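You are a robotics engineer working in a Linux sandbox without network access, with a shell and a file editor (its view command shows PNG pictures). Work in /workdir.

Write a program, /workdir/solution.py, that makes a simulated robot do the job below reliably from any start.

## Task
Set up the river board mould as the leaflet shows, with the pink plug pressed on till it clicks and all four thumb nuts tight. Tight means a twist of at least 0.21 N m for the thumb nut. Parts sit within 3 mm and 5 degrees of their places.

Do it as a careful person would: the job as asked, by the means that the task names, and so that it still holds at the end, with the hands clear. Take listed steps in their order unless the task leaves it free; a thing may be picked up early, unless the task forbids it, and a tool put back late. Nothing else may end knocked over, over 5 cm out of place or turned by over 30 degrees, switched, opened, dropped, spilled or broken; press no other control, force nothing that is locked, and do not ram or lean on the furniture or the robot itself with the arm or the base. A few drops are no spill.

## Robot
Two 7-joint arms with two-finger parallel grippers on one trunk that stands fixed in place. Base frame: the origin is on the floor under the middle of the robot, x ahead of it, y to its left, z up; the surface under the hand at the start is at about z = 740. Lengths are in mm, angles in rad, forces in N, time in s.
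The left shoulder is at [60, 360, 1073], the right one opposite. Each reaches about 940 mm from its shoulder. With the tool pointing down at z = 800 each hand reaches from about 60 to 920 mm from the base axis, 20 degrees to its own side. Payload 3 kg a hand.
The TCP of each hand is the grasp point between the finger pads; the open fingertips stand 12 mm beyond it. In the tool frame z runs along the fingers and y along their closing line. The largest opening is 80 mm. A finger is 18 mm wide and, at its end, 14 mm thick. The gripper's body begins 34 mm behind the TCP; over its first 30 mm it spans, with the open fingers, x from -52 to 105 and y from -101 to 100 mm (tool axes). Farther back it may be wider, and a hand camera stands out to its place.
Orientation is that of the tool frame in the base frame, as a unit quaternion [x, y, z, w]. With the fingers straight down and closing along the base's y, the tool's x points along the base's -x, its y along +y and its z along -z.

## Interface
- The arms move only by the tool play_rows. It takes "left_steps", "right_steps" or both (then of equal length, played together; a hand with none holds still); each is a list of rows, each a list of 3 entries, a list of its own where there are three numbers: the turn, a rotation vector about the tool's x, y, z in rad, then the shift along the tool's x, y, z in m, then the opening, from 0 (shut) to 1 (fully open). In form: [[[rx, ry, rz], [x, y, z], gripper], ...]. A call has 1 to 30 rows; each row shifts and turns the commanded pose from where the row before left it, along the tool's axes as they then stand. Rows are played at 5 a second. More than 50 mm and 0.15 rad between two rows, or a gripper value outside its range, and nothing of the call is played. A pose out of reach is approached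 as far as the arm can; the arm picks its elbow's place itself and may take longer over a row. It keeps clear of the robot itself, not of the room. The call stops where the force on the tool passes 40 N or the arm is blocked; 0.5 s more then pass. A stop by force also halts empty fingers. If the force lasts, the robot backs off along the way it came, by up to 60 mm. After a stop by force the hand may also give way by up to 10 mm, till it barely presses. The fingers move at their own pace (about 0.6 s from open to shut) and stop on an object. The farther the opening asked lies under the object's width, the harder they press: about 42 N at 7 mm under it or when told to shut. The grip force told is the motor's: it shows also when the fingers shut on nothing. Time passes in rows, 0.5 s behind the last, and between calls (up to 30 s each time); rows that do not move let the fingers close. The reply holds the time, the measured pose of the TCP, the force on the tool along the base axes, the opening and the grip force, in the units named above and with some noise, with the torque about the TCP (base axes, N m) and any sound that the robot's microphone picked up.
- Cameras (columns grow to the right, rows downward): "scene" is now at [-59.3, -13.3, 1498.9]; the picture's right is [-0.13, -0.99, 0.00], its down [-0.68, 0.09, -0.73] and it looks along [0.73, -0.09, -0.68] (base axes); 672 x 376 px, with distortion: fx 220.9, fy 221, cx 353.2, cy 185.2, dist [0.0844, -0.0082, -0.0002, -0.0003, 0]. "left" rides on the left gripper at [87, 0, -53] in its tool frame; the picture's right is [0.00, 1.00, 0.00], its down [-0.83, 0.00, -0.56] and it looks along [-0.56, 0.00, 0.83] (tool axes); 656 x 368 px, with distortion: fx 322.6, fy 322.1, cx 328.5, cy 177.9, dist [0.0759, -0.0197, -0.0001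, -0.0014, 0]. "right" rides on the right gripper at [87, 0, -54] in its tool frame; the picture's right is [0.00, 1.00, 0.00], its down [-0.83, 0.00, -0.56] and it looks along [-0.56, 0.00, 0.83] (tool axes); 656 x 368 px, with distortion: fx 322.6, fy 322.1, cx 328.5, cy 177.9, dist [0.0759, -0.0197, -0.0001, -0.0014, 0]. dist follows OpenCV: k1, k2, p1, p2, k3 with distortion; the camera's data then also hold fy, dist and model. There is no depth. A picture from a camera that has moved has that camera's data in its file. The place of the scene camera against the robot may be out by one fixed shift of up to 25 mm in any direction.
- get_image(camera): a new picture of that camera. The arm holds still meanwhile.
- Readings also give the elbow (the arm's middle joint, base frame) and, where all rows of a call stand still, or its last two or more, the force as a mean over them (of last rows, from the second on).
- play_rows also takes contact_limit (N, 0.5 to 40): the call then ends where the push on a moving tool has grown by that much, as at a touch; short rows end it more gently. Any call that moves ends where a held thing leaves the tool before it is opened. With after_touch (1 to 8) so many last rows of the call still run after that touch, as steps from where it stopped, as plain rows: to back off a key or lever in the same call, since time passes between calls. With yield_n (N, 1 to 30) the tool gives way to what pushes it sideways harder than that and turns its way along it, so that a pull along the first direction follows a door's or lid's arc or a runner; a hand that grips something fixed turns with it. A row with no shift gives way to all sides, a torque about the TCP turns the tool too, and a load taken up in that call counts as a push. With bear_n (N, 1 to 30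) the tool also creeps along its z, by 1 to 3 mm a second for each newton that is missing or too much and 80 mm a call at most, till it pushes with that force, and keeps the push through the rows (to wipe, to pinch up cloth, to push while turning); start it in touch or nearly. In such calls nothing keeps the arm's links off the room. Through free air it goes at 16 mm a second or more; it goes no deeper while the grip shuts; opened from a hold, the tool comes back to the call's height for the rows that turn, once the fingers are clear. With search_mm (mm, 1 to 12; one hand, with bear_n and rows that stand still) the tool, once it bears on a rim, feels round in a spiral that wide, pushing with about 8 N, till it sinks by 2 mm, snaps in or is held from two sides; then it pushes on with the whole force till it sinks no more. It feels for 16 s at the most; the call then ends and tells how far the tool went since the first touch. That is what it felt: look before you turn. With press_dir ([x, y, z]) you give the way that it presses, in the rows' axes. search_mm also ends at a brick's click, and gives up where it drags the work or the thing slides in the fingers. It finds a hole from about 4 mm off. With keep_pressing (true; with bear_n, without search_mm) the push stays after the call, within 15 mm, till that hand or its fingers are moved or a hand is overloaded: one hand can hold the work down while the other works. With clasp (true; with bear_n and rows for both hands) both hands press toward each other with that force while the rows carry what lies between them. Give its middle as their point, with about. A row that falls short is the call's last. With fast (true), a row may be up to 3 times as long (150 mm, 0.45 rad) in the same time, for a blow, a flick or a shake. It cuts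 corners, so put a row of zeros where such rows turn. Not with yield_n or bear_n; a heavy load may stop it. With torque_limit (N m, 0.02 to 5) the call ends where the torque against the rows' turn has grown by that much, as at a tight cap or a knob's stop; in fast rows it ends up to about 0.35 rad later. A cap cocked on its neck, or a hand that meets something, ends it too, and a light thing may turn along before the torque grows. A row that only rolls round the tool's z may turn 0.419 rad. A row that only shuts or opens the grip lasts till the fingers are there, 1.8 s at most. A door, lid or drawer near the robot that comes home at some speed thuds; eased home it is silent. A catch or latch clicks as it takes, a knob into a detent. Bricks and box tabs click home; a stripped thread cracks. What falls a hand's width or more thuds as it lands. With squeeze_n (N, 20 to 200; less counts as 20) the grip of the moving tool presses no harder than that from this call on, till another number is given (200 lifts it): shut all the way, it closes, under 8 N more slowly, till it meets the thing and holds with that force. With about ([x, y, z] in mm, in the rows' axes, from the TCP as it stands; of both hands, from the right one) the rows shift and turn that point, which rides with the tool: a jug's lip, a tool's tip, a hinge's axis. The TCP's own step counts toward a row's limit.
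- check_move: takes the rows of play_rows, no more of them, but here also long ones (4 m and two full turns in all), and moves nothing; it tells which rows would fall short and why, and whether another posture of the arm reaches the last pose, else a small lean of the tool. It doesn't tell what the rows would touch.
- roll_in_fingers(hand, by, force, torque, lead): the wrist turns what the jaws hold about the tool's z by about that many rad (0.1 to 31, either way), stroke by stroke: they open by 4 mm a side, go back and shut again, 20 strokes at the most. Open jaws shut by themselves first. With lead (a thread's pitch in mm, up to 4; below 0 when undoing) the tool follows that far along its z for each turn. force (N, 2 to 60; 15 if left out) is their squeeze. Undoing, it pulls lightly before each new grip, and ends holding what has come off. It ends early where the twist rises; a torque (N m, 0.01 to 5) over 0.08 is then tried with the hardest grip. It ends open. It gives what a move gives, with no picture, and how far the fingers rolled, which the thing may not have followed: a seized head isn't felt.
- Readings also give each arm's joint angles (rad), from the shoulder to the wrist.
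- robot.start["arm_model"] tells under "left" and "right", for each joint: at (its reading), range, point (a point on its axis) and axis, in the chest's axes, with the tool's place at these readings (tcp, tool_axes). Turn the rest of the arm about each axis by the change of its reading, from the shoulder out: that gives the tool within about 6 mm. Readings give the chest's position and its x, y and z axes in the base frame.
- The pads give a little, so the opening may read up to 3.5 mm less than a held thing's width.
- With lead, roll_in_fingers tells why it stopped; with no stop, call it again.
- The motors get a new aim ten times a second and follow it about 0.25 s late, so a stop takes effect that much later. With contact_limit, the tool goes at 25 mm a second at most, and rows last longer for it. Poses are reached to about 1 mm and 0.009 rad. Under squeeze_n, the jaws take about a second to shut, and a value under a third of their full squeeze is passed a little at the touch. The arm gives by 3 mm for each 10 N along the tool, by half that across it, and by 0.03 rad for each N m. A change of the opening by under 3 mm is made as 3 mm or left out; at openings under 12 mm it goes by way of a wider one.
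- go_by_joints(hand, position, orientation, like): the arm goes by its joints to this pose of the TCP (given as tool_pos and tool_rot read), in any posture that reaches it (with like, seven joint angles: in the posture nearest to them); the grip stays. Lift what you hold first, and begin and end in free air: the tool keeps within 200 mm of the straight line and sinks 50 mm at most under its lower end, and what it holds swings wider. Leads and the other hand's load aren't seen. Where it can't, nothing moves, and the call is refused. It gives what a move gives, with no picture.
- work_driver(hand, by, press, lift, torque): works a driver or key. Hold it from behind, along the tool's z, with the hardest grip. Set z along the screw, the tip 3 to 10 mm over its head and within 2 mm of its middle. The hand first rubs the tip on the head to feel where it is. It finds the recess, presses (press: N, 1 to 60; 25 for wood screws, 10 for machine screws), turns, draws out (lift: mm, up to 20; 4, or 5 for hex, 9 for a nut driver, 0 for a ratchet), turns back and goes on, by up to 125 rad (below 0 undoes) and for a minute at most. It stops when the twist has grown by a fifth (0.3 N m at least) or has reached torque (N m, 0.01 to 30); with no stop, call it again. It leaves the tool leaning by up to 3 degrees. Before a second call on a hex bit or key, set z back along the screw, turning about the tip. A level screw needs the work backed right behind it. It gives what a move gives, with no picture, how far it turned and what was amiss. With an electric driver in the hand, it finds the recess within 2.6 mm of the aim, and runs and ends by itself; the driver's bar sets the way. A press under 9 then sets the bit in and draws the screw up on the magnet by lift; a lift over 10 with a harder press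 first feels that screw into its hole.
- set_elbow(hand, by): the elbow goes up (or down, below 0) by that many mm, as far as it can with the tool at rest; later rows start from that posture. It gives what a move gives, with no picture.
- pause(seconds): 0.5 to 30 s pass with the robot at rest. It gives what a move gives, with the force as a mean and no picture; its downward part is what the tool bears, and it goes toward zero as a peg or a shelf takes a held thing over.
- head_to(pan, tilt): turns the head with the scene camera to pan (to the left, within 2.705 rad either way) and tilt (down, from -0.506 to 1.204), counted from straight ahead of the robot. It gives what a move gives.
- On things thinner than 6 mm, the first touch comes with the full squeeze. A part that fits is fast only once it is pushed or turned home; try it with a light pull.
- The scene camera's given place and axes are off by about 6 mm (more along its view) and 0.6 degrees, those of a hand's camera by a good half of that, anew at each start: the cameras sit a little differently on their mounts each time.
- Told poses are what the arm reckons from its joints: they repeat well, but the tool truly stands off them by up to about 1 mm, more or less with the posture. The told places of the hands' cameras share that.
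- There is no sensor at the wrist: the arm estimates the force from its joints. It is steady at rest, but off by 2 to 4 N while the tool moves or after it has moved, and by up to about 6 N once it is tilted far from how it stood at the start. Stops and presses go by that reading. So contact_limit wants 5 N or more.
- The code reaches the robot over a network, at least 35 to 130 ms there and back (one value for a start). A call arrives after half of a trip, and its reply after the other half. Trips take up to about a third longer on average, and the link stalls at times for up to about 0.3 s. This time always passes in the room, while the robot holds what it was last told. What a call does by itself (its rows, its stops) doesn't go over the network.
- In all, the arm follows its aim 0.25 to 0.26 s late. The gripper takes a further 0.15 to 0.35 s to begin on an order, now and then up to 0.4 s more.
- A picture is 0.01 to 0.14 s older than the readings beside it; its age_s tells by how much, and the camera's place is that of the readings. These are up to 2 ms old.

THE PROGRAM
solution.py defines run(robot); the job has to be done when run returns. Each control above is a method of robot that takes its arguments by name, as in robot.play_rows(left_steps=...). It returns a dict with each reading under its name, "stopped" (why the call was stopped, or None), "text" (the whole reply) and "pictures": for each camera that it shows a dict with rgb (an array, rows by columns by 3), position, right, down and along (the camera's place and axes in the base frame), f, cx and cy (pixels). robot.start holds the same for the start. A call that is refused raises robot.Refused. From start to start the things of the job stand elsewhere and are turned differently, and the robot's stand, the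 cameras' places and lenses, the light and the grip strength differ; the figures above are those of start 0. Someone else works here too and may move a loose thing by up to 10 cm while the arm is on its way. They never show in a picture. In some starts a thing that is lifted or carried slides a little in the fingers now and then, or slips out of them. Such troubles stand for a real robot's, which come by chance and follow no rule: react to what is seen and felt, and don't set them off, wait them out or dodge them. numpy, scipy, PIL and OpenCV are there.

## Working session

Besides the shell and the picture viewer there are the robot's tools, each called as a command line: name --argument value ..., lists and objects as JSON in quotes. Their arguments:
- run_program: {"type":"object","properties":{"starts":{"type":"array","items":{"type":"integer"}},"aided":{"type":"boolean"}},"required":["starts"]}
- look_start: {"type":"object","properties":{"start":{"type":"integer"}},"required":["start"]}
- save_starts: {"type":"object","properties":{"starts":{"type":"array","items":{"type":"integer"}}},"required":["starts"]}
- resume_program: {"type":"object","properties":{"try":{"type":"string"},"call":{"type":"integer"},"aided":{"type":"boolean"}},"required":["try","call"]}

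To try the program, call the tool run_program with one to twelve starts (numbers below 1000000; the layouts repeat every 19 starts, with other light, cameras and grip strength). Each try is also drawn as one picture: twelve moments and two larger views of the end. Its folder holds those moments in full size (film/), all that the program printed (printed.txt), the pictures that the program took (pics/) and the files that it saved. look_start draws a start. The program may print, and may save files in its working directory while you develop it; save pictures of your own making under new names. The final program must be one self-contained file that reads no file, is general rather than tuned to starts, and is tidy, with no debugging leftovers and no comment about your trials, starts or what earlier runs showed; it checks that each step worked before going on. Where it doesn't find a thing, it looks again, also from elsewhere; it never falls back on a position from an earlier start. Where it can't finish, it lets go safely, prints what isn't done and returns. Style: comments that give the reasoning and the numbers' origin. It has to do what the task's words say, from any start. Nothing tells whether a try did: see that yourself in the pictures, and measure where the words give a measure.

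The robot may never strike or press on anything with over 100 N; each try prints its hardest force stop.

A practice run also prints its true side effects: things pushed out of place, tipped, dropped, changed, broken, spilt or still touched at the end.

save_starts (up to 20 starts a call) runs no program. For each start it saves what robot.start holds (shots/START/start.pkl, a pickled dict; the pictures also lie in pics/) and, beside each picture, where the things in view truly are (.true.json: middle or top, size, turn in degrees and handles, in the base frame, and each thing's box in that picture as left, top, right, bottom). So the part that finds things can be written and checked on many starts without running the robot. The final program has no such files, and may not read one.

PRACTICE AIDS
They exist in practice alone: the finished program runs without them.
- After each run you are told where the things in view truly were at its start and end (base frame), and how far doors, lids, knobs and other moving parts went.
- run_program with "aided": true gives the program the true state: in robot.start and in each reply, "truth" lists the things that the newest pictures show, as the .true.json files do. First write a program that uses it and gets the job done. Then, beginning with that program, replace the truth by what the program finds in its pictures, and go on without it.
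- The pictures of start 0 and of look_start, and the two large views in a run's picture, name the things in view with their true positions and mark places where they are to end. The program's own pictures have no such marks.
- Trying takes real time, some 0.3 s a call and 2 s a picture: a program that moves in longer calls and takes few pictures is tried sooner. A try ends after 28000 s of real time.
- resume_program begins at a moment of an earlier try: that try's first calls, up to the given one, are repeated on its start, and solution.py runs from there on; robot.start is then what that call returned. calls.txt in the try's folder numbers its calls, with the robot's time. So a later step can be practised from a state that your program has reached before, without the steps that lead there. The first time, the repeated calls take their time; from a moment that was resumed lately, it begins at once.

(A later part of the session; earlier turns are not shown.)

```bash
cd /workdir; cat src/40_arm.py src/50_plan.py
```

```text
# ---------------------------------------------------------------- the arms

DOWN = pose(np.diag([-1.0, 1.0, -1.0]))     # fingers down, closing along y
FULL_OPENING = 80.0
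ROW_MM, ROW_RAD = 40.0, 0.13                # under the 50 mm and 0.15 rad that a row may have
LOADED_MM = 25.0                            # a row with a part in the hand
SETTLE_ROWS = 2                             # with a call's last 0.5 s, time to come to rest
STRETCH = 709.0                             # shoulder to wrist; the arm gives up at 715
# The hand camera as the robot's description gives it: right, down, along and place.
MOUNT = pose(Rotation.from_matrix([[0, -0.827, -0.562], [1, 0, 0], [0, -0.562, 0.827]])
             .as_matrix(), (86.6, 0, -53.3))


class Trouble(Exception):
    """A step that could not be done."""


def upright(position, yaw, tilt=0.0):
    """A tool pose; a tilt above 0 lifts the camera and makes it look more steeply down."""
    return level(*position, yaw) @ turn(0, tilt, 0) @ DOWN


class Arm:
    def __init__(self, robot, name):
        self.robot, self.name = robot, name
        self.side = 1 if name == "left" else -1
        model, chest = robot.start["arm_model"][name], robot.start["chest position"]
        self.shoulder = np.add(chest, model["point"][1])
        wrist = np.array(model["tool_axes"]) @ np.subtract(model["point"][5], model["tcp"])
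        self.wrist_out, self.wrist_back = norm(wrist[:2]), -wrist[2]
        # The last joint reads 0 with the camera toward the shoulder; the arms are mirrored.
        self.roll_range = sorted(self.side * np.array(model["range"][6]))
        self.mount = MOUNT
        self.gain = np.ones(3, np.float32)  # evens out the camera's brightness and colour cast
        self.snapped = False                # whether the microphone has heard a push fit go home
        self.read(robot.start)
        self.load = None                    # the move whose thing it holds
        self.aim = self.tool                # rows count from the commanded pose, so track it
        self.opening = min(self.gap, FULL_OPENING)
        self.home = upright(self.shoulder + [380, 90 * self.side, -40], 0)
        self.first_joints = self.joints

    def read(self, reply):
        rotation = Rotation.from_quat(reply[self.name + "_tool_rot"]).as_matrix()
        self.tool = pose(rotation, reply[self.name + "_tool_pos"])
        self.gap = reply[self.name + "_finger_gap"]
        self.joints = list(reply[self.name + "_joint angles"])
        self.snapped |= "snap" in reply["text"]
        return reply

    # -- reach

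    def posture(self, tools):
        """How far the wrist is from the shoulder, and the last joint's angle, at tool poses."""
        to_shoulder = self.shoulder - tools[..., :3, 3]
        x, y, z = np.einsum("...ij,...i->j...", tools[..., :3, :3], to_shoulder)
        middle = np.mean(self.roll_range)
        return (np.hypot(np.hypot(x, y) - self.wrist_out, z + self.wrist_back),
                middle + wrap(np.arctan2(y, x) - middle))

    def strain(self, tools):
        """0 for an easy pose, rising to 1 at the limits of reach; above 1 is out of reach."""
        stretch, roll = self.posture(tools)
        spare = np.minimum(roll - self.roll_range[0], self.roll_range[1] - roll)
        return np.max([0 * roll, 1 + (stretch - STRETCH) / 25, 1 + (5 - spare / DEG) / 15], axis=0)

    @property
    def drift(self):
        """The upper arm's twist: 0 with the elbow straight up. It grows over many moves, till the
        elbow sticks out sideways or a joint comes to its end."""
        return abs(self.joints[2])

    def heading(self, tool):
        """The tool's yaw, unwound the way that the last joint has to go, and its tilt."""
        toward = tool[:2, 3] - self.shoulder[:2]
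        natural = np.arctan2(toward[1], toward[0]) + self.posture(tool)[1]
        yaw = natural + wrap(yaw_of(tool @ DOWN) - natural)
        return np.r_[yaw, to_twist(turn(0, 0, -yaw) @ tool @ DOWN)[3:5]]

    def line(self, start, goal, step=ROW_MM):
        """Poses from start to goal, one for each row. A thing that is held level stays level."""
        a, b = (np.r_[frame[:3, 3], self.heading(frame)] for frame in (start, goal))
        count = int(np.ceil(max(norm((b - a)[:3]) / step, norm((b - a)[3:]) / ROW_RAD, 1e-6)))
        return [level(*p[:4]) @ turn(p[4], p[5], 0) @ DOWN
                for p in np.linspace(a, b, count + 1)[1:]]

    # -- moves

    def play(self, poses, **options):
        """Plays one row for each pose and tells why they were stopped, if they were."""
        for first in range(0, len(poses), 30):
            rows, start = [], self.aim
            for frame in poses[first:first + 30]:
                twist = to_twist(inverse(self.aim) @ frame)
                rows.append([twist[3:].tolist(), (twist[:3] / 1000).tolist(),
                             float(self.opening / FULL_OPENING)])
                self.aim = frame
            reply = self.read(self.robot.play_rows(**{self.name + "_steps": rows}, **options))
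            stopped = reply["stopped"]
            if stopped and "on the row's line" in stopped:
                way = unit(self.aim[:3, 3] - start[:3, 3])
                self.aim = shift(*way * dot(way, self.tool[:3, 3] - start[:3, 3])) @ start
            elif stopped or "bear_n" in options:
                self.aim = self.tool
            if stopped and "left the tool" in stopped:
                self.load = None
                raise Trouble(f"the part slipped out of the {self.name} hand")
            if self.load and self.gap < self.load.hold.width / 2:
                raise Trouble(f"the {self.name} hand has lost its hold on the part")
            if stopped:
                return stopped
        return None

    def glide(self, *goals, step=ROW_MM, settle=SETTLE_ROWS, **options):
        """Goes through the goals in straight lines and comes to rest at the last."""
        poses = [self.aim]
        for goal in goals:
            poses += self.line(poses[-1], goal, step)
        return self.play(poses[1:] + poses[-1:] * settle, **options)

    def move(self, *goals, exact=False):
        """A move through free air, corrected by the pose that the arm then tells.

        The joints stick and slip, so half a millimetre is as exact as it gets.
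        """
        step = LOADED_MM if self.load else ROW_MM
        stopped = self.glide(*goals, step=step)
        for _ in range(4):
            miss = to_twist(inverse(goals[-1]) @ self.tool)
            if stopped or (norm(miss[:2]) < (0.5 if exact else 2) and abs(miss[2]) < 2
                           and norm(miss[3:]) < (0.25 if exact else 0.6) * DEG):
                break
            self.aim = self.tool
            stopped = self.glide(goals[-1], step=step)
        if stopped or norm(self.tool[:3, 3] - goals[-1][:3, 3]) > 3.5:
            raise Trouble(f"the {self.name} hand did not get where it should: {stopped}")

    def centre(self, goal):
        """Takes out the sideways lag that the arm gathers on a long way down."""
        for _ in range(2):
            miss = (goal - self.tool)[:2, 3]
            if norm(miss) > 0.7:
                self.glide(shift(*miss, 0) @ self.aim)

    def go_home(self):
        """Goes out of the way, and there takes up the posture that it had at first."""
        if not np.allclose(self.aim, self.home, atol=3):
            self.move(self.home)
        if self.drift > 0.3:
            with contextlib.suppress(self.robot.Refused):     # then the posture has to do as it is
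                self.read(self.robot.go_by_joints(
                    hand=self.name, position=self.home[:3, 3].tolist(), like=self.first_joints,
                    orientation=Rotation.from_matrix(self.home[:3, :3]).as_quat().tolist()))
                self.aim = self.tool

    def wiggle(self, depth):
        """Sinks along a small rosette, so that a part finds a gap that it just misses.

        A radius of 1.4 mm is a little more than the arm takes up before its joints move at all.
        """
        angles = np.arange(11) * 150 * DEG
        corners = np.r_[0, 1.4 * np.exp(1j * angles), 0]
        shares = np.linspace(0, 1, 25)[1:]
        path = np.interp(shares, np.linspace(0, 1, len(corners)), corners)
        poses = [shift(point.real, point.imag, -depth * share) @ self.aim
                 for point, share in zip(path, shares)]
        self.play(poses + poses[-1:] * SETTLE_ROWS)

    def grip(self, opening):
        self.opening = float(np.clip(opening, 0, FULL_OPENING))
        self.play([self.aim] * 3)

    def roll(self, by, **options):
        reply = self.read(self.robot.roll_in_fingers(hand=self.name, by=by, **options))
        self.aim, self.opening = self.tool, self.gap
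        return reply

    def look_at(self, point, distance, yaw, tilt):
        """Looks at a point from a distance, or as near to that as the arm reaches with ease."""
        inward = unit((self.shoulder - point) * [1, 1, 0])
        for short, lean in itertools.product(range(0, 400, 30), (0, -10, 10, -20, 20)):
            tool = upright((0, 0, 0), yaw, tilt + lean * DEG)
            tool[:3, 3] = point + short * inward - carry(tool @ self.mount, [0, 0, distance])
            if self.strain(tool) < 0.9:
                self.move(tool)
                break
        return self.look()

    def look(self):
        self.view = View(self, self.robot.get_image(camera=self.name)["pictures"][self.name])
        return self.view
# ---------------------------------------------------------------- choosing a grip

ROOM = 1.5                                  # the least room between the hand and anything
HOVER = ROOM + 0.6                          # a height at which the fingertips surely have that
TAKING, LEAVING, PASSING = 10.0, 6.0, 16.0  # the opening beyond a part's width
CARRY = 135.0                               # the TCP over the mat: a held wall clears the studs
MEETING = (-30, 200, 200)                   # in the mould's frame: where the hands pass a part on
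TILTS = np.arange(-25, 31, 5) * DEG


class Hold:
    """A way to hold a part from above, across its width, at a place x along it.

    The hand may tilt about its closing line, which reaches farther; it grips less well then.
    """

    def __init__(self, kind, x, tip, tilt, yaw):
        def span(half):
            outline = kind.shape.edges[:, 0]
            return outline[abs(outline[:, 0] - x) < half, 1]

        self.width, contact = np.ptp(span(PAD)), (max(tip, 0) + kind.size[2]) / 2
        self.taking, self.leaving = self.width + TAKING, self.width + LEAVING
        centre = (x, span(PAD).min() + self.width / 2, contact)
        self.x, self.tilt, self.yaw = x, tilt, yaw
        self.lowest = tip - PAD * abs(np.sin(tilt))
        self.tool = upright(centre, yaw, tilt) @ shift(0, 0, (contact - tip) / np.cos(tilt) - TIP)
        # Where the fingertips reach under the part, it is let go that much over its place.
        self.drop = max(0.0, HOVER - self.lowest)
        # A slab swivels in the fingers where its wavy edge meets only the rim of a pad.
        slant = (self.width - np.ptp(span(4))) * bool(kind.period)
        self.cost = abs(x) / 40 + abs(tilt) / (15 * DEG) + abs(tip - kind.tips[0]) / 6 + 3 * slant

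    def holding(self, gap):
        """Whether shut fingers have the part; the pads give by up to 3.5 mm."""
        return -4.5 < gap - self.width < 2


class Touch:
    """Stands in for a hold: the shut fingers hover over the middle of a part's top."""

    taking = leaving = drop = lowest = 0.0

    def __init__(self, kind, tilt, yaw):
        self.tool = (upright((0, 0, kind.size[2] + HOVER), yaw, tilt)
                     @ shift(PAD * np.sign(tilt), 0, -TIP))
        self.cost = abs(tilt) / (15 * DEG)


@functools.lru_cache(maxsize=None)
def holds(kind, farthest=40):
    """More than 40 mm from its middle a long part may droop, so that is only a last resort."""
    offsets = [x for x in range(-farthest, farthest + 1, 5)
               if not x or (kind.period and abs(x) + PAD < kind.size[0] / 2)]
    ways = list(itertools.product(offsets, kind.tips, TILTS, kind.facings))
    if kind is WASHER:                      # flat on the mat, the pads' lower corners have to do
        ways += [(-6 * np.sign(tilt), kind.tips[1] + PAD * abs(np.sin(tilt)), tilt, 0)
                 for tilt in TILTS if tilt]
    return [Hold(kind, *way) for way in ways]


def touches(kind):
    return [Touch(kind, tilt, yaw) for tilt in TILTS for yaw in np.arange(4) * QUARTER]


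def has_room(tool, opening, things, floor):
    hand = hand_shape(round(opening))
    nearest_first = sorted(things, key=lambda thing: norm(thing.pose[:3, 3] - tool[:3, 3]))
    return (carry(tool, hand.skin)[:, 2].min() > floor + ROOM
            and all(thing.distance(hand, tool) > ROOM for thing in nearest_first))


class Move:
    """One arm's way to bring a thing from its origin to a goal."""

    def __init__(self, cost, arm, hold, thing, take, leave):
        self.cost, self.arm, self.hold, self.thing = cost, arm, hold, thing
        self.grasp = inverse(thing.pose) @ take     # the tool in the thing's frame, as planned
        self.held = inverse(self.grasp)             # the thing in the tool's frame, as last seen
        self.origin, self.goal = thing.pose, leave @ self.held
        self.seat = None                            # the goal in the mould's frame, if it is there


def best_move(arms, thing, goal, ways, others, mat):
    """The easiest move of a thing to a goal by one of some holds, or None if there is none."""
    kind, options = thing.kind, []
    for arm in arms:
        ends = []
        for frame, leaving in ((thing.pose, False), (goal, True)):
            tools = np.array([frame @ spin for spin in kind.turns]) @ np.array(
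                [shift(0, 0, hold.drop * leaving) @ hold.tool for hold in ways])[:, None]
            raised = tools.copy()
            raised[..., 2, 3] = mat + CARRY
            strain = np.maximum(arm.strain(tools), arm.strain(raised))
            costs = np.where(strain < 1, 1.5 * strain + 0.05 * abs(arm.posture(tools)[1]), np.inf)
            ends.append([[(cost[i], tool[i]) for i in np.argsort(cost) if cost[i] < np.inf]
                         for cost, tool in zip(costs, tools)])
        options += [(hold.cost + takes[0][0] + leaves[0][0], arm, hold, takes, leaves)
                    for hold, takes, leaves in zip(ways, *ends) if takes and leaves]

    def first_free(poses, opening, frame, allowance=0.0):
        things, floor = others + [Thing(kind, frame)], min(mat, frame[2, 3])
        return next((tool for _, tool in poses
                     if has_room(shift(0, 0, allowance) @ tool, opening, things, floor)), None)

    for cost, arm, hold, takes, leaves in sorted(options, key=lambda option: option[0]):
        # In taking a thing, the fingertips may all but touch what it lies on.
        take = first_free(takes, hold.taking, thing.pose, hold.drop * (hold.lowest > 0))
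        leave = None if take is None else first_free(leaves, hold.leaving, goal)
        if leave is not None:
            return Move(cost, arm, hold, thing, take, leave)
    return None


def offering(kind, yaw):
    """The holds on a fallen part that leave room for the other hand.

    Hands at right angles to each other share its length; of the plug, this one takes the foot.
    """
    return [hold for hold in holds(kind) if hold.yaw == yaw and (
        hold.x == -10 if kind is TOPPLED_PLUG else abs(hold.x) >= 25 or kind.roll > QUARTER)]


def meeting(lift, place):
    """The pose of a fallen thing in which one hand can offer it to the other.

    It is rolled half of its way back, about the robot's x: so the hand leans to its own side.
    """
    kind, side = lift.thing.kind, lift.arm.side
    return (shift(*place) @ turn(-side * kind.roll / 2, 0, 0)
            @ turn(0, 0, -side * kind.yaw - lift.hold.yaw) @ lift.hold.tool @ lift.held)


def taking_over(lift, taker, hold):
    """The tool's pose in which the other hand can hold an offered thing the right way up, or None.

    It too leans to its own side, with its last joint well off its ends. Open or shut, the hands
    keep 10 mm apart, at a small part 3 mm; there the hand also turns away from the other's wrist.
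    """
    def apart(tool, extra):
        giving, taking = (hand_shape(round(way.width + extra)) for way in (lift.hold, hold))
        return Thing(Kind("hand", giving, np.pi), offer).distance(taking, tool)

    def off_the_wrist(tool):
        return norm(carry(inverse(offer) @ tool, hand_shape(0).skin) + 110 * UP, axis=1).min()

    kind, offer = lift.thing.kind, lift.goal @ lift.grasp
    tools = [lift.goal @ kind.righted @ spin @ hold.tool for spin in kind.upright.turns]
    return max((tool for tool in tools if tool[1, 2] * taker.side < 0
                and abs(taker.posture(tool)[1]) < 100 * DEG and taker.strain(tool) < 0.5
                and min(apart(tool, 0), apart(tool, PASSING)) > (10 if kind.upright.period else 3)),
               key=off_the_wrist, default=None)
```

```bash
cd /workdir; cat src/60_bench.py
```

```text
# ---------------------------------------------------------------- the bench

SLAB_EDGE = 55.4            # the leaflet draws it at 56; this leaves the walls room to go down
BLOCK_Y = 55.5              # the bars lie at 55; turning the nuts draws the blocks a little inward
SLAB_TOP = PLATE + 20
GROOVE = 116.0
BAR_PLACES = [level(0, y, WALL_TOP) for y in (55, -55)]
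# The leaflet's steps: the part, its places in the mould's frame, the height at which it first
# meets the pin, stud, groove or walls that guide it, and the heights of sharp ledges on its way.
Step = collections.namedtuple("Step", "kind places entry ledges", defaults=[()])
STEPS = [
    Step(PLUG, [level(*PIN, PLATE)], PLATE + 10),
    Step(WALNUT, [level(max(WALNUT_WIDTHS) / 2 - SLAB_EDGE, 0, PLATE, -QUARTER)], PLATE),
    Step(MAPLE, [level(SLAB_EDGE - max(MAPLE_WIDTHS) / 2, 0, PLATE, -QUARTER)], PLATE),
    Step(LONG_WALL, [level(-67, 0, PLATE, -QUARTER), level(67, 0, PLATE, QUARTER)], STUD_TOP,
         [WALL_TOP]),
    Step(END_WALL, [level(0, y, PLATE) for y in (GROOVE, -GROOVE)], WALL_TOP, [WALL_TOP, SLAB_TOP]),
    Step(BLOCK, [level(0, y, SLAB_TOP) for y in (BLOCK_Y, -BLOCK_Y)], WALL_TOP),
    Step(BAR, BAR_PLACES, STUD_TOP),
    Step(WASHER, [level(x, y, BAR_TOP) for x, y in STUDS], STUD_TOP),
    Step(NUT, [level(x, y, BAR_TOP + 3) for x, y in STUDS], STUD_TOP),
]
NEEDED = {step.kind: len(step.places) for step in STEPS}
SLABS = (MAPLE, WALNUT)
LARGE, SMALL = (LONG_WALL, *SLABS, BAR, END_WALL, BLOCK), (PLUG, NUT, WASHER)
TABLE = 740.0               # about; the robot's description says so
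# Each hand's looks over its side of the bench: how far out from the base's middle, from what
# distance, and the tool's inward yaw and tilt in degrees. They are turned widely against each
# other so that they show every part from several sides and bring out the camera's mount.
LOOKS = [(300, 300, 0, 10), (330, 300, 90, 10), (170, 300, 170, 25), (70, 260, 100, -5),
         (60, 260, -50, 10)]
# From one round of looks to the next they are moved ahead, outward and turned by this much.
# None takes the hand far beyond the kit, since the bench stands in a corner of the room.
ELSEWHERE = [(40, 0, 0), (0, 20, -25), (60, -40, 20), (-50, -20, -10)]


class Bench:
    """What is known of the things on the bench, and the looks that find it out."""

    def __init__(self, robot):
        self.robot = robot
        self.arms = [Arm(robot, name) for name in ("right", "left")]
        self.mould = []     # the base, then the parts that are in their places
        self.loose = []     # the parts that still lie about
        self.fixed = []     # what else the hands have to keep off
        self.fences = None  # how far a hand may go ahead, left and right, in the mould's frame
        self.rounds = itertools.cycle(ELSEWHERE)

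    @property
    def frame(self):
        return self.mould[0].pose

    @property
    def mat(self):
        return self.frame[2, 3] if self.mould else TABLE

    @property
    def parts(self):
        return self.mould + self.loose

    def around(self, thing=None):
        return [other for other in self.parts + self.fixed if other is not thing]

    def missing(self, kind):
        return NEEDED[kind] - sum(thing.kind.upright is kind for thing in self.parts)

    def make_way(self, arm=None):
        """Readies one arm for work, with the other out of its way."""
        for other in self.arms:
            if other is not arm or arm.drift > 0.7:
                other.go_home()

    def arm_near(self, frame):
        """The arm on that side of the bench, ready for work."""
        arm = self.arms[int(frame[1, 3] > 0)]
        self.make_way(arm)
        return arm

    def look_over(self, looks):
        ahead, aside, turned = next(self.rounds)
        views = []
        for arm in self.arms:
            self.make_way(arm)
            arm.opening = FULL_OPENING
            for out, distance, yaw, tilt in looks:
                point = carry(self.frame, [ahead, arm.side * (out + aside), 20])
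                inward = -arm.side * (yaw + turned)
                views.append(arm.look_at(point, distance, inward * DEG, tilt * DEG))
        self.make_way()
        return views

    def look_closely(self, spot):
        """Three looks at a spot on the bench, with the hand's whole width inside the fences."""
        x, y, _ = (inverse(self.frame) @ spot)[:3, 3]
        _, left, right = self.fences - 100
        point = carry(self.frame, [min(x, ON_THE_MAT[1]), np.clip(y, -right, left), 0])
        arm = self.arm_near(spot)
        return [arm.look_at(point, 220, yaw * DEG, 10 * DEG) for yaw in (-50, 0, 50)]

    def find_base(self):
        """The head camera shows about where the base is; a hand's tells its height by its size."""
        pictures = self.robot.start["pictures"]
        for pan in (0.0, -0.6, 0.6, None):
            for _, rough in candidates(BASE, [View(None, pictures["scene"])],
                                       shift(600, 0, TABLE), (300, 600), 4, 1):
                view = self.arm_near(rough).look_at(rough[:3, 3] + [0, 0, 30], 400, 0, 10 * DEG)
                _, frame = max(
                    (found for z in range(-24, 41, 8) for found in
                     candidates(BASE, [view], shift(*rough[:2, 3], TABLE + z), (90, 90), 3, 1)),
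                    key=lambda found: found[0])
                if plain(Fit([Thing(BASE, frame)], [view], [], lying(BASE, 3, 1, 4)), BASE):
                    self.mould = [Thing(BASE, frame)]
                    return view
            if pan is not None:
                self.make_way()
                self.robot.head_to(pan=pan, tilt=0.75)
                pictures = self.robot.get_image(camera="scene")["pictures"]
        raise Trouble("the mould base is not to be seen")

    def balance_colours(self, views):
        """Sets each hand camera's gains by the base, which is white and as yet bare."""
        spots = carry(self.frame, np.c_[circle(0, 0, 50, 60), np.full(60, PLATE)])[None]
        for arm in self.arms:
            own = [(view, view.project(spots)) for view in views if view.arm is arm]
            colours = np.vstack([view.sample(at)[view.contains(at)] for view, at in own])
            if len(colours):
                arm.gain *= WHITE / np.median(colours, axis=0)

    def survey(self):
        """The first look at everything, which also tells how the hand cameras sit."""
        views = [self.find_base()]
        base = self.mould[0]
        base.pose = base.pose @ turn(0, 0, wrap(yaw_of(base.pose), np.pi) - yaw_of(base.pose))
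        views += self.look_over(LOOKS)
        self.balance_colours(views)
        calibrate(views, self.mould, (5, 4, 2, 1.5))
        self.find_mould_anew(views)
        for kinds in (LARGE, SMALL):
            self.find_loose(kinds, views)
            calibrate(views, self.parts, (2, 1.5, 1.2, 1))
        self.note_surroundings(views)
        if any(map(self.missing, NEEDED)):
            self.survey_again()

    def survey_again(self):
        """Keeps what still lies where it was, and looks for the rest."""
        views = self.look_over(LOOKS[:3])
        self.find_mould_anew(views)
        for thing in list(self.loose):
            fit = Fit([thing], views, self.around(), lying(thing.kind, 1.5, 1))
            thing.pose = fit.pose
            if not plain(fit, thing.kind):
                self.loose.remove(thing)
        self.find_loose(LARGE + SMALL, views)
        if any(map(self.missing, NEEDED)):
            self.search_thoroughly(views)
        self.note_surroundings(views)

    def search_thoroughly(self, views):
        """Adds more looks to the views, and finds parts that lie in other ways than they did."""
        views += self.look_over(LOOKS[2:])
        for kind in filter(self.missing, SMALL):
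            for blot in blots(kind, views, self.frame, 0, self.around()):
                views += self.look_closely(blot)
        self.find_loose(LARGE + SMALL, views)
        for kind in filter(self.missing, LARGE + SMALL):
            fallen = (find_on_edge(kind, views, self.frame, self.around())
                      if kind in (WASHER, NUT) else None)
            fallen = fallen or find_fallen(kind, views, self.frame, self.parts)
            if fallen:
                self.loose.append(fallen)

    def find_mould_anew(self, views):
        """Only the pin tells the base's ends apart, so both ways round are tried."""
        def fit_at(frame):
            group = [thing.moved(frame @ inverse(self.frame)) for thing in self.mould]
            return Fit(group, views, self.loose, lying(BASE, 2, 1))

        for search in (False, True):
            frames = ([frame for _, frame in candidates(BASE, views, self.frame, (130, 130), 2, 3)]
                      if search else [self.frame])
            fit = max((fit_at(frame @ turn(0, 0, flip)) for frame in frames for flip in (0, np.pi)),
                      key=lambda fit: fit.support)
            if fit.support > 0.75:
                frame = level(*fit.pose[:2, 3], self.mat, yaw_of(fit.pose))
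                self.move_mould(frame @ inverse(self.frame))
                return
        raise Trouble("the mould is not to be seen")

    def move_mould(self, motion):
        for thing in self.mould:
            thing.pose = motion @ thing.pose

    def find_loose(self, kinds, views):
        for kind in kinds:
            if self.missing(kind):
                self.loose += find(kind, self.missing(kind), views, self.frame, self.parts)

    def sticks_under(self, thing, views):
        """A bar lies across two sticks, 80 mm apart; a washer on one, whose way has to be seen."""
        ground = level(*thing.pose[:2, 3], self.mat, yaw_of(thing.pose))
        if thing.kind is BAR:
            return [ground @ level(x, 0, 0, QUARTER) for x in (-40, 40)]
        return [frame for _, frame in candidates(STICK, views, ground, (6, 6), 1, 1)]

    def note_surroundings(self, views):
        """The sticks under the bars and washers, and fences round the kit.

        The leaflet leans behind the kit and the room's wall may be beside it; the pictures do not
        tell how far off. So a hand keeps within 100 mm, half its width, of the kit as it lay at
        first. For a part that has come to lie farther out it may go only as far as it has to.
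        """
        self.fixed = [thing for thing in self.fixed if thing.kind is STICK]
        for thing in self.loose:
            height = thing.pose[2, 3] - self.mat - STICK.size[2]
            if (thing.kind in (BAR, WASHER) and abs(height) < 3 and lean_of(thing.pose) < 2 * DEG
                    and all(thing.distance(stick.shape, stick.pose) > 4 for stick in self.fixed)):
                self.fixed += [Thing(STICK, frame) for frame in self.sticks_under(thing, views)]
        first = self.fences is None
        limits = [] if first else [self.fences]
        for thing in self.parts:
            x, y, _ = carry(inverse(self.frame) @ thing.pose, thing.shape.skin).T
            aside = 100 if first or thing.kind.period else 45     # at a round part it can turn
            limits.append([x.max() + 25, y.max() + aside, aside - y.min()])
        self.fences = np.max(limits, axis=0)
        for distance, yaw, lean in zip(self.fences, (0, QUARTER, -QUARTER), (15 * DEG, 0, 0)):
            self.fixed.append(Thing(FENCE, self.frame @ turn(0, 0, yaw) @ shift(distance, 0, 0)
                                    @ turn(0, lean, 0)))
```

```bash
cd /workdir; sed -n 330,650p src/70_job.py
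```

```text
            arm, tool = move.arm, block.pose @ move.grasp
            self.make_way(arm)
            arm.opening = move.hold.taking
            arm.move(self.raised(tool), shift(0, 0, 28) @ tool, exact=True)
            if not arm.glide(tool, step=4, contact_limit=10):
                arm.centre(tool)
                arm.grip(0)
            self.leave(move)

    # -- choosing

    def plan(self, thing, goal, ways=None):
        """The easiest move of a thing to a goal that no loose thing lies on, or None."""
        others = self.around(thing)
        if any(other.distance(thing.shape, goal) < -0.5 for other in others if other in self.loose):
            return None
        return best_move(self.arms, thing, goal, ways or holds(thing.kind), others, self.mat)

    def plan_fitting(self, thing, goal):
        """A nut is turned about the tool's axis, so the hand that puts it on has to be upright."""
        return self.plan(thing, goal, [hold for hold in holds(thing.kind)
                                       if thing.kind is not NUT or not hold.tilt])

    def can_lift(self, thing, ways=None):
        return best_move(self.arms, thing, thing.pose, ways or holds(thing.kind),
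                         self.around(thing), self.mat)

    def choose(self, kind, places):
        """A part, its place and its move (None if it needs more than one).

        Parts and places are paired as a whole, so that no part is left with a place out of reach.
        """
        parts = [thing for thing in self.loose if thing.kind.upright is kind]
        if not parts:
            raise Trouble(f"no {kind.name} is to be seen")
        moves = [[self.plan_fitting(thing, self.frame @ place) if thing.kind is kind else None
                  for place in places] for thing in parts]
        costs = np.array([[move.cost if move else 10 for move in row] for row in moves])
        i, j = min(zip(*linear_sum_assignment(costs)), key=lambda pair: costs[pair])
        return parts[i], places[j], moves[i][j]

    def vacant(self, thing, spot, room):
        return all(other.distance(thing.shape, spot) > room for other in self.around(thing))

    def best_spot(self, thing, goal, plan):
        """The easiest of a plan's moves to the free spots by the mould, or None.

        From the spot a hand has to be able to lift the thing, and to take it to a goal if given.
        """
        options = []
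        grid = itertools.product(range(*ON_THE_MAT, 30), range(-260, 261, 40), thing.kind.facings)
        for x, y, yaw in grid:
            spot = self.frame @ level(x, y, 0, yaw)
            if self.vacant(thing, spot, 10):
                with supposed(thing, spot):
                    onward = self.plan_fitting(thing, spot if goal is None else goal)
                there = onward and plan(spot)
                if there:
                    off_middle = abs(x - np.mean(ON_THE_MAT)) / 100
                    options.append((there.cost + onward.cost + off_middle, there))
        return min(options, key=lambda option: option[0], default=(0, None))[1]

    def set_aside(self, thing, goal=None, ways=None):
        move = self.best_spot(thing, goal, lambda spot: self.plan(thing, spot, ways))
        if not move:
            raise Trouble(f"there is no place to set the {thing.kind.name} down")
        self.take(move)
        self.set_down(move, move.goal)
        thing.pose = shift(0, 0, -move.hold.drop) @ thing.pose

    def plan_passing(self, thing, goal):
        """One hand's move with an overturned thing, the other's, and where that one takes it."""
        kind, others, options = thing.kind, self.around(thing), []
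        # A wall's top cannot be told by its looks, but it points away from where the wall fell.
        top, away = (thing.pose @ kind.righted)[:3, 2], thing.pose[:3, 3] - self.slipped_at
        if kind.upright in (LONG_WALL, END_WALL) and dot(top[:2], away[:2]) < 0:
            thing.pose = thing.pose @ turn(0, 0, np.pi)
        for (giver, taker), yaw in itertools.product((self.arms, self.arms[::-1]), kind.facings):
            lift = best_move([giver], thing, thing.pose, offering(kind, yaw), others, self.mat)
            if not lift:
                continue
            lift.goal = meeting(lift, carry(self.frame, MEETING))
            if giver.strain(lift.goal @ lift.grasp) >= 1:
                continue
            tools = {hold: taking_over(lift, taker, hold) for hold in holds(kind.upright)}
            ways = [hold for hold, tool in tools.items() if tool is not None]
            with supposed(thing, lift.goal):
                landing = ways and self.best_spot(
                    Thing(kind.upright, goal), goal, lambda spot: best_move(
                        [taker], Thing(kind.upright, spot), spot, ways, others, self.mat))
            if landing:
                options.append((lift, landing, tools[landing.hold]))
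        return min(options, key=lambda option: option[0].cost + option[1].cost, default=None)

    def turn_over(self, lift, landing, tool):
        """Passes an overturned thing from hand to hand, and sets it down the right way up.

        One hand alone cannot roll it so far: its body would meet the table. The hands come and
        go by way of their homes: one that turned while it leant over would get out of reach.
        """
        giver, taker, offer = lift.arm, landing.arm, lift.goal @ lift.grasp
        self.take(lift)
        giver.move(giver.home, offer)
        self.see_in_hand(lift, giver.look())
        tool = lift.thing.pose @ inverse(lift.goal) @ tool
        taker.opening = landing.hold.width + PASSING
        taker.move(tool @ shift(0, 0, -120), tool @ shift(0, 0, -35))
        if not taker.glide(tool, step=4, contact_limit=10):
            taker.grip(0)
        passed = taker.opening == 0 and landing.hold.holding(taker.gap)
        if passed:
            giver.load, taker.load = None, landing
        free = lift if passed else landing
        free.arm.grip(free.hold.width + PASSING)
        free.arm.move(free.arm.aim @ shift(0, 0, -120))
        free.arm.go_home()
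        if not passed:
            raise Trouble(f"the {taker.name} hand could not take the {lift.thing.kind.name} over")
        taker.go_home()
        self.set_down(landing, landing.goal)
        self.loose.remove(lift.thing)
        self.survey_again()

    def best_drag(self, thing, near):
        """The easiest drag of one of the near things that leaves room to lift a thing, or None.

        Walls and the plug would topple. A drag is rough, so it goes 6 mm farther than it has to.
        """
        few = [hold for hold in holds(thing.kind) if hold.x % 20 == 0 or thing.kind is WASHER]
        low = [other for other in near
               if other.kind.size[2] < 25 and abs(other.pose[2, 3] - self.mat) < 3]
        options = []
        for other, way in itertools.product(low, circle(0, 0, 1, 8)):
            for length in range(12, 100, 8):
                short, spot = (shift(*way * far, 0) @ other.pose for far in (length - 6, length))
                if not self.vacant(other, spot, 4):
                    break
                with supposed(other, short):
                    lift = self.can_lift(thing, few)
                if lift and ON_THE_MAT[0] < (inverse(self.frame) @ spot)[0, 3] < ON_THE_MAT[1]:
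                    with supposed(other, spot):
                        lift = self.can_lift(thing, few)
                    drag = lift and self.plan(other, spot, touches(other.kind))
                    if drag:
                        options.append((lift.cost + drag.cost + length / 40, drag))
                        break
        return min(options, key=lambda option: option[0], default=(0, None))[1]

    def drag(self, move):
        """Bears on a thing with the shut fingers, which cling to it better than the mat does."""
        arm, tool = move.arm, self.approach(move)
        arm.glide(shift(0, 0, -HOVER - 3) @ tool, step=2, contact_limit=6)
        arm.play([arm.aim] * 4, bear_n=6)
        goal = shift(*(move.goal - move.thing.pose)[:2, 3], 0) @ arm.aim
        arm.glide(goal, step=3, settle=0, bear_n=6)
        self.rise(arm, 16)

    def push_over(self, thing):
        """Lays a part flat that stands on its rim or leans. A washer may fall either way.

        The shut fingers start 6 mm off it, above its middle and just clear of a stick. They push
        to 10 mm past its foot: twice as far as a nut has to be tipped before it falls.
        """
        skin, radius, options = carry(thing.pose, thing.shape.skin), thing.kind.size[0] / 2, []
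        floor = skin[:, 2].min()
        height = max(0.7 * np.ptp(skin[:, 2]), STICK.size[2] + 2.6)
        middle = np.r_[skin[:, :2].mean(axis=0), floor + height]
        push = 10 + 2 * radius * abs(thing.pose[2, 2])
        for side in (1, -1) if thing.kind is WASHER else (1,):
            out = side * unit(thing.pose[:3, 2] * [1, 1, 0])
            if not all(self.vacant(thing, shift(*-far * out) @ thing.pose, 0)
                       for far in (radius, 2 * radius)):
                continue
            for arm, quarters, tilt in itertools.product(self.arms, range(4), TILTS[1:-1]):
                hand = upright(middle, np.arctan2(out[1], out[0]) + quarters * QUARTER, tilt)
                hand = hand @ shift(6 * np.sign(tilt), 0, 0)    # its lower edge does the pushing
                tips = carry(hand, FINGERTIPS)
                hand = shift(0, 0, middle[2] - tips[:, 2].min()) @ hand
                behind = dot(skin, out).max() - dot(tips, out).min()
                ends = [shift(*(behind + far) * out) @ hand for far in (6, -push)]
                strain = arm.strain(np.array(ends + [self.raised(ends[0])])).max()
                if (strain < 1 and has_room(ends[0], 0, self.around(), floor)
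                        and has_room(ends[1], 0, self.around(thing), floor)):
                    options.append((strain + abs(tilt) / (15 * DEG), arm, ends))
        if not options:
            raise Trouble(f"no hand can lay the {thing.kind.name} flat")
        _, arm, (start, end) = min(options, key=lambda option: option[0])
        self.make_way(arm)
        arm.opening = 0
        arm.move(self.raised(start), shift(0, 0, 28) @ start)
        if not arm.glide(start, step=4, contact_limit=8):
            arm.glide(end, step=2, contact_limit=8)
        self.rise(arm, 16)
        self.loose.remove(thing)
        self.survey_again()

    def make_room(self, thing, goal):
        """Frees a thing that is hemmed in: by a drag, a hold near its end or moving a neighbour."""
        gaps = {other: other.distance(thing.shape, thing.pose) for other in self.loose}
        near = sorted((other for other in gaps if gaps[other] < FAR), key=gaps.get)
        move, near_its_end = self.best_drag(thing, near), holds(thing.kind, 65)
        if move:
            self.drag(move)
            self.survey_again()
        elif self.can_lift(thing, near_its_end):
            self.set_aside(thing, goal, near_its_end)
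        else:
            neighbour = next(filter(self.can_lift, near), None)
            if neighbour is None:
                raise Trouble(f"no hand can take hold of the {thing.kind.name}")
            self.set_aside(neighbour)

    # -- the whole

    def let_go(self):
        """Puts back what a hand holds, and brings the hands up."""
        for arm in self.arms:
            move, arm.load, arm.aim = arm.load, None, arm.tool
            if arm.opening == 0:
                self.slipped_at = arm.tool[:3, 3]
            if lean_of(arm.tool @ DOWN) > TILTS[-1] + 5 * DEG:  # it was passing a part on
                arm.go_home()
            if move and arm.opening == 0 and arm.gap > 1.5:     # half a washer's thickness
                self.rise(arm, 16)
                self.set_down(move, move.origin)
            elif arm.tool[2, 3] < self.mat + CARRY - 5:
                if arm.opening == 0:
                    arm.grip(arm.gap + LEAVING)
                self.rise(arm, 16)

    def persist(self, action):
        """Does one step of the job; after a trouble it lets go, looks again and tries anew."""
        for tries_left in reversed(range(7)):
            try:
                if self.doubtful:
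                    self.let_go()
                    if self.fences is None:
                        self.survey()
                    else:
                        self.survey_again()
                    self.doubtful = False
                return action()
            except Trouble as trouble:
                if not tries_left:
                    raise
                print(f"Trying again: {trouble}.")
                self.doubtful = self.shaken = True

    def empty_places(self, step):
        filled = [(inverse(self.frame) @ thing.pose)[:3, 3]
                  for thing in self.mould if thing.kind is step.kind]
        return [place for place in step.places
                if all(norm(place[:3, 3] - spot) > 10 for spot in filled)]

    def advance(self):
        """Puts the next part in, or does what has to be done with it first."""
        self.check_slabs()
        step = next(filter(self.empty_places, STEPS))
        thing, place, move = self.choose(step.kind, self.empty_places(step))
        goal = self.frame @ place if thing.kind is step.kind else None
        if lean_of(thing.pose) > (24 if thing.kind is WASHER else 60) * DEG:
            self.push_over(thing)
        elif move:
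            self.fit_part(move, step, place)
        elif goal is None and (passing := self.plan_passing(thing, self.frame @ place)):
            self.turn_over(*passing)
        elif slide := self.slide_back(thing, place):
            self.drag(slide)
            self.accept(thing, self.lies_at(thing, place, self.overlook(slide.arm)))
        elif self.can_lift(thing):
            self.set_aside(thing, goal)
        else:
            self.make_room(thing, goal)

    def fit_next(self, step):
        count = len(self.empty_places(step))
        for _ in range(8):
            self.advance()
            if len(self.empty_places(step)) < count:
                return
        raise Trouble(f"no hand can bring the {step.kind.name} to its place")

    def inspect(self):
        """A last look at the whole, from two sides; bars and nuts hide the blocks and washers."""
        if any(self.block_shows(place, 3) for place in BAR_PLACES):
            self.undone.append("a press block sticks out from under its bar")
        arm = self.arm_near(self.frame)
        views = [self.overlook(arm, yaw * DEG) for yaw in (-60, 60)]
        for thing in self.mould[1:]:
            fit = Fit([thing], views, self.around(), lying(thing.kind, 0.8, 0.4, 0.3))
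            if thing.kind not in (BLOCK, WASHER) and not plain(fit, thing.kind):
                self.undone.append(f"the {thing.kind.name} is no longer in its place")

    def work(self):
        for step in STEPS:
            while self.empty_places(step):
                self.persist(lambda: self.fit_next(step))
            if step.kind is BAR:
                for place in BAR_PLACES:
                    self.persist(lambda: self.square_block(place))
        self.persist(self.inspect)

    def stand_clear(self):
        self.let_go()
        self.make_way()

    def report(self):
        placed = collections.Counter(thing.kind for thing in self.mould)
        undone = self.undone + [f"{count} x {kind.name} not put in"
                                for kind, count in (collections.Counter(NEEDED) - placed).items()]
        return "Not done: " + "; ".join(undone) + "." if undone else "The mould is set up."


def run(robot):
    job = Job(robot)
    for stage in job.work, job.stand_clear:
        try:
            stage()
        except (Trouble, robot.Refused) as trouble:
            job.undone.append(str(trouble))
    print(job.report())
```

```bash
cd /workdir; ls runs/060_start98 runs/060_start98/film | head -40; cat > dev/k1.py <<'E'
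import numpy as np
# start: base(x,y,yaw); walnut; maple; blocks; bars; end walls
D={91:[(737,-147,-89),(702,-148,-89),(771,-147,90),(737,-93,-90),(738,-202,-90),(737,-93,-89),(737,-202,-90),(737,-32,-90),(738,-263,-90)],
92:[(717,-155,-93),(682,-153,-93),(751,-157,87),(720,-100,-92),(714,-210,-93),(719,-100,-93),(714,-210,-93),(723,-40,-93),(711,-271,-93)],
93:[(698,-145,-89),(663,-146,-89),(732,-145,91),(697,-90,-89),(698,-199,-89),(697,-90,-90),(698,-199,-90),(697,-29,-89),(700,-261,-89)],
94:[(697,-147,-90),(662,-147,-91),(731,-147,90),(697,-91,-91),(696,-202,-90),(697,-92,89),(696,-201,-90),(698,-31,-90),(697,-263,-90)],
95:[(705,-112,-88),(669,-114,-88),(738,-111,92),(703,-57,-88),(706,-167,-88),(703,-57,-88),(706,-166,-88),(701,3,-88),(710,-228,-88)],
96:[(708,-177,-94),(674,-174,-94),(742,-179,86),(712,-121,-94),(705,-231,-93),(711,-122,-93),(704,-232,-94),(715,-61,-93),(700,-293,-93)],
97:[(702,-154,-91),(667,-153,-91),(736,-155,89),(703,-99,-91),(701,-209,-90),(702,-98,-90),(701,-208,-91),(704,-38,-90),(702,-270,-90)],
98:[(707,-159,-93),(671,-158,-94),(740,-161,86),(709,-106,-92),(704,-214,-93),(709,-105,-94),(703,-214,-93),(714,-44,-93),(701,-275,-93)],
99:[(728,-166,-88),(692,-168,-88),(762,-165,92),(726,-111,-88),(729,-221,-88),(725,-111,-88),(729,-222,-88),(725,-51,-89),(732,-282,-88)],
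100:[(711,-136,-93),(676,-135,-93),(745,-138,87),(715,-81,-93),(708,-191,-93),(714,-81,-93),(708,-192,-93),(716,-21,-93),(706,-252,-93)],
101:[(730,-133,-91),(695,-132,-92),(764,-135,88),(731,-78,-91),(728,-188,-92),(731,-78,-92),(729,-187,-91),(733,-18,-92),(728,-250,-91)],
102:[(718,-153,-90),(683,-153,-89),(752,-154,90),(718,-98,-89),(718,-209,-90),(717,-98,-89),(719,-208,-89),(718,-38,-89),(720,-270,-89)]}
N=[(-35.6,0),(34.8,0),(0,55),(0,-55),(0,55),(0,-55),(0,116),(0,-116)]
for s,L in D.items():
    b=np.array(L[0][:2]); yaw=np.radians(np.mean([(l[2]+90+90)%180-90 for l in L])); c,sn=np.cos(yaw),np.sin(yaw)
    R=np.array([[c,sn],[-sn,c]])
    print(s,' '.join('%4.1f'%np.linalg.norm(R@(np.array(l[:2])-b)-n) for l,n in zip(L[1:],N)))
E
python3 dev/k1.py
```

```text
runs/060_start98:
calls.txt
film
film.png
log.txt
pics
printed.txt
rec.pkl
solution.py

runs/060_start98/film:
00_0s.png
01_44s.png
02_112s.png
03_162s.png
04_226s.png
05_327s.png
06_413s.png
07_572s.png
08_824s.png
09_1092s.png
10_1340s.png
11_1595s.png
91  1.0  0.8  1.0  0.7  1.0  0.3  1.2  0.3
92  0.6  0.8  0.2  0.2  0.8  0.2  0.9  0.2
93  0.8  0.9  0.3  1.2  0.3  1.2  0.6  0.4
94  0.6  0.8  1.1  0.7  0.3  1.2  0.3  0.7
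95  0.9  1.8  0.1  0.9  0.1  1.3  0.9  1.0
96  1.7  0.7  1.3  1.0  0.4  0.6  0.3  0.8
97  0.9  1.0  0.5  0.5  1.1  1.1  0.9  1.1
98  1.1  1.7  2.2  0.1  1.4  0.9  0.9  0.6
99  0.9  0.8  0.2  0.8  1.2  1.3  1.2  0.2
100  1.0  0.8  1.1  0.1  0.1  1.1  1.4  1.1
101  0.6  1.3  0.5  0.5  0.5  1.1  1.0  1.6
102  0.7  1.6  0.6  1.2  0.4  0.4  1.7  1.2
```

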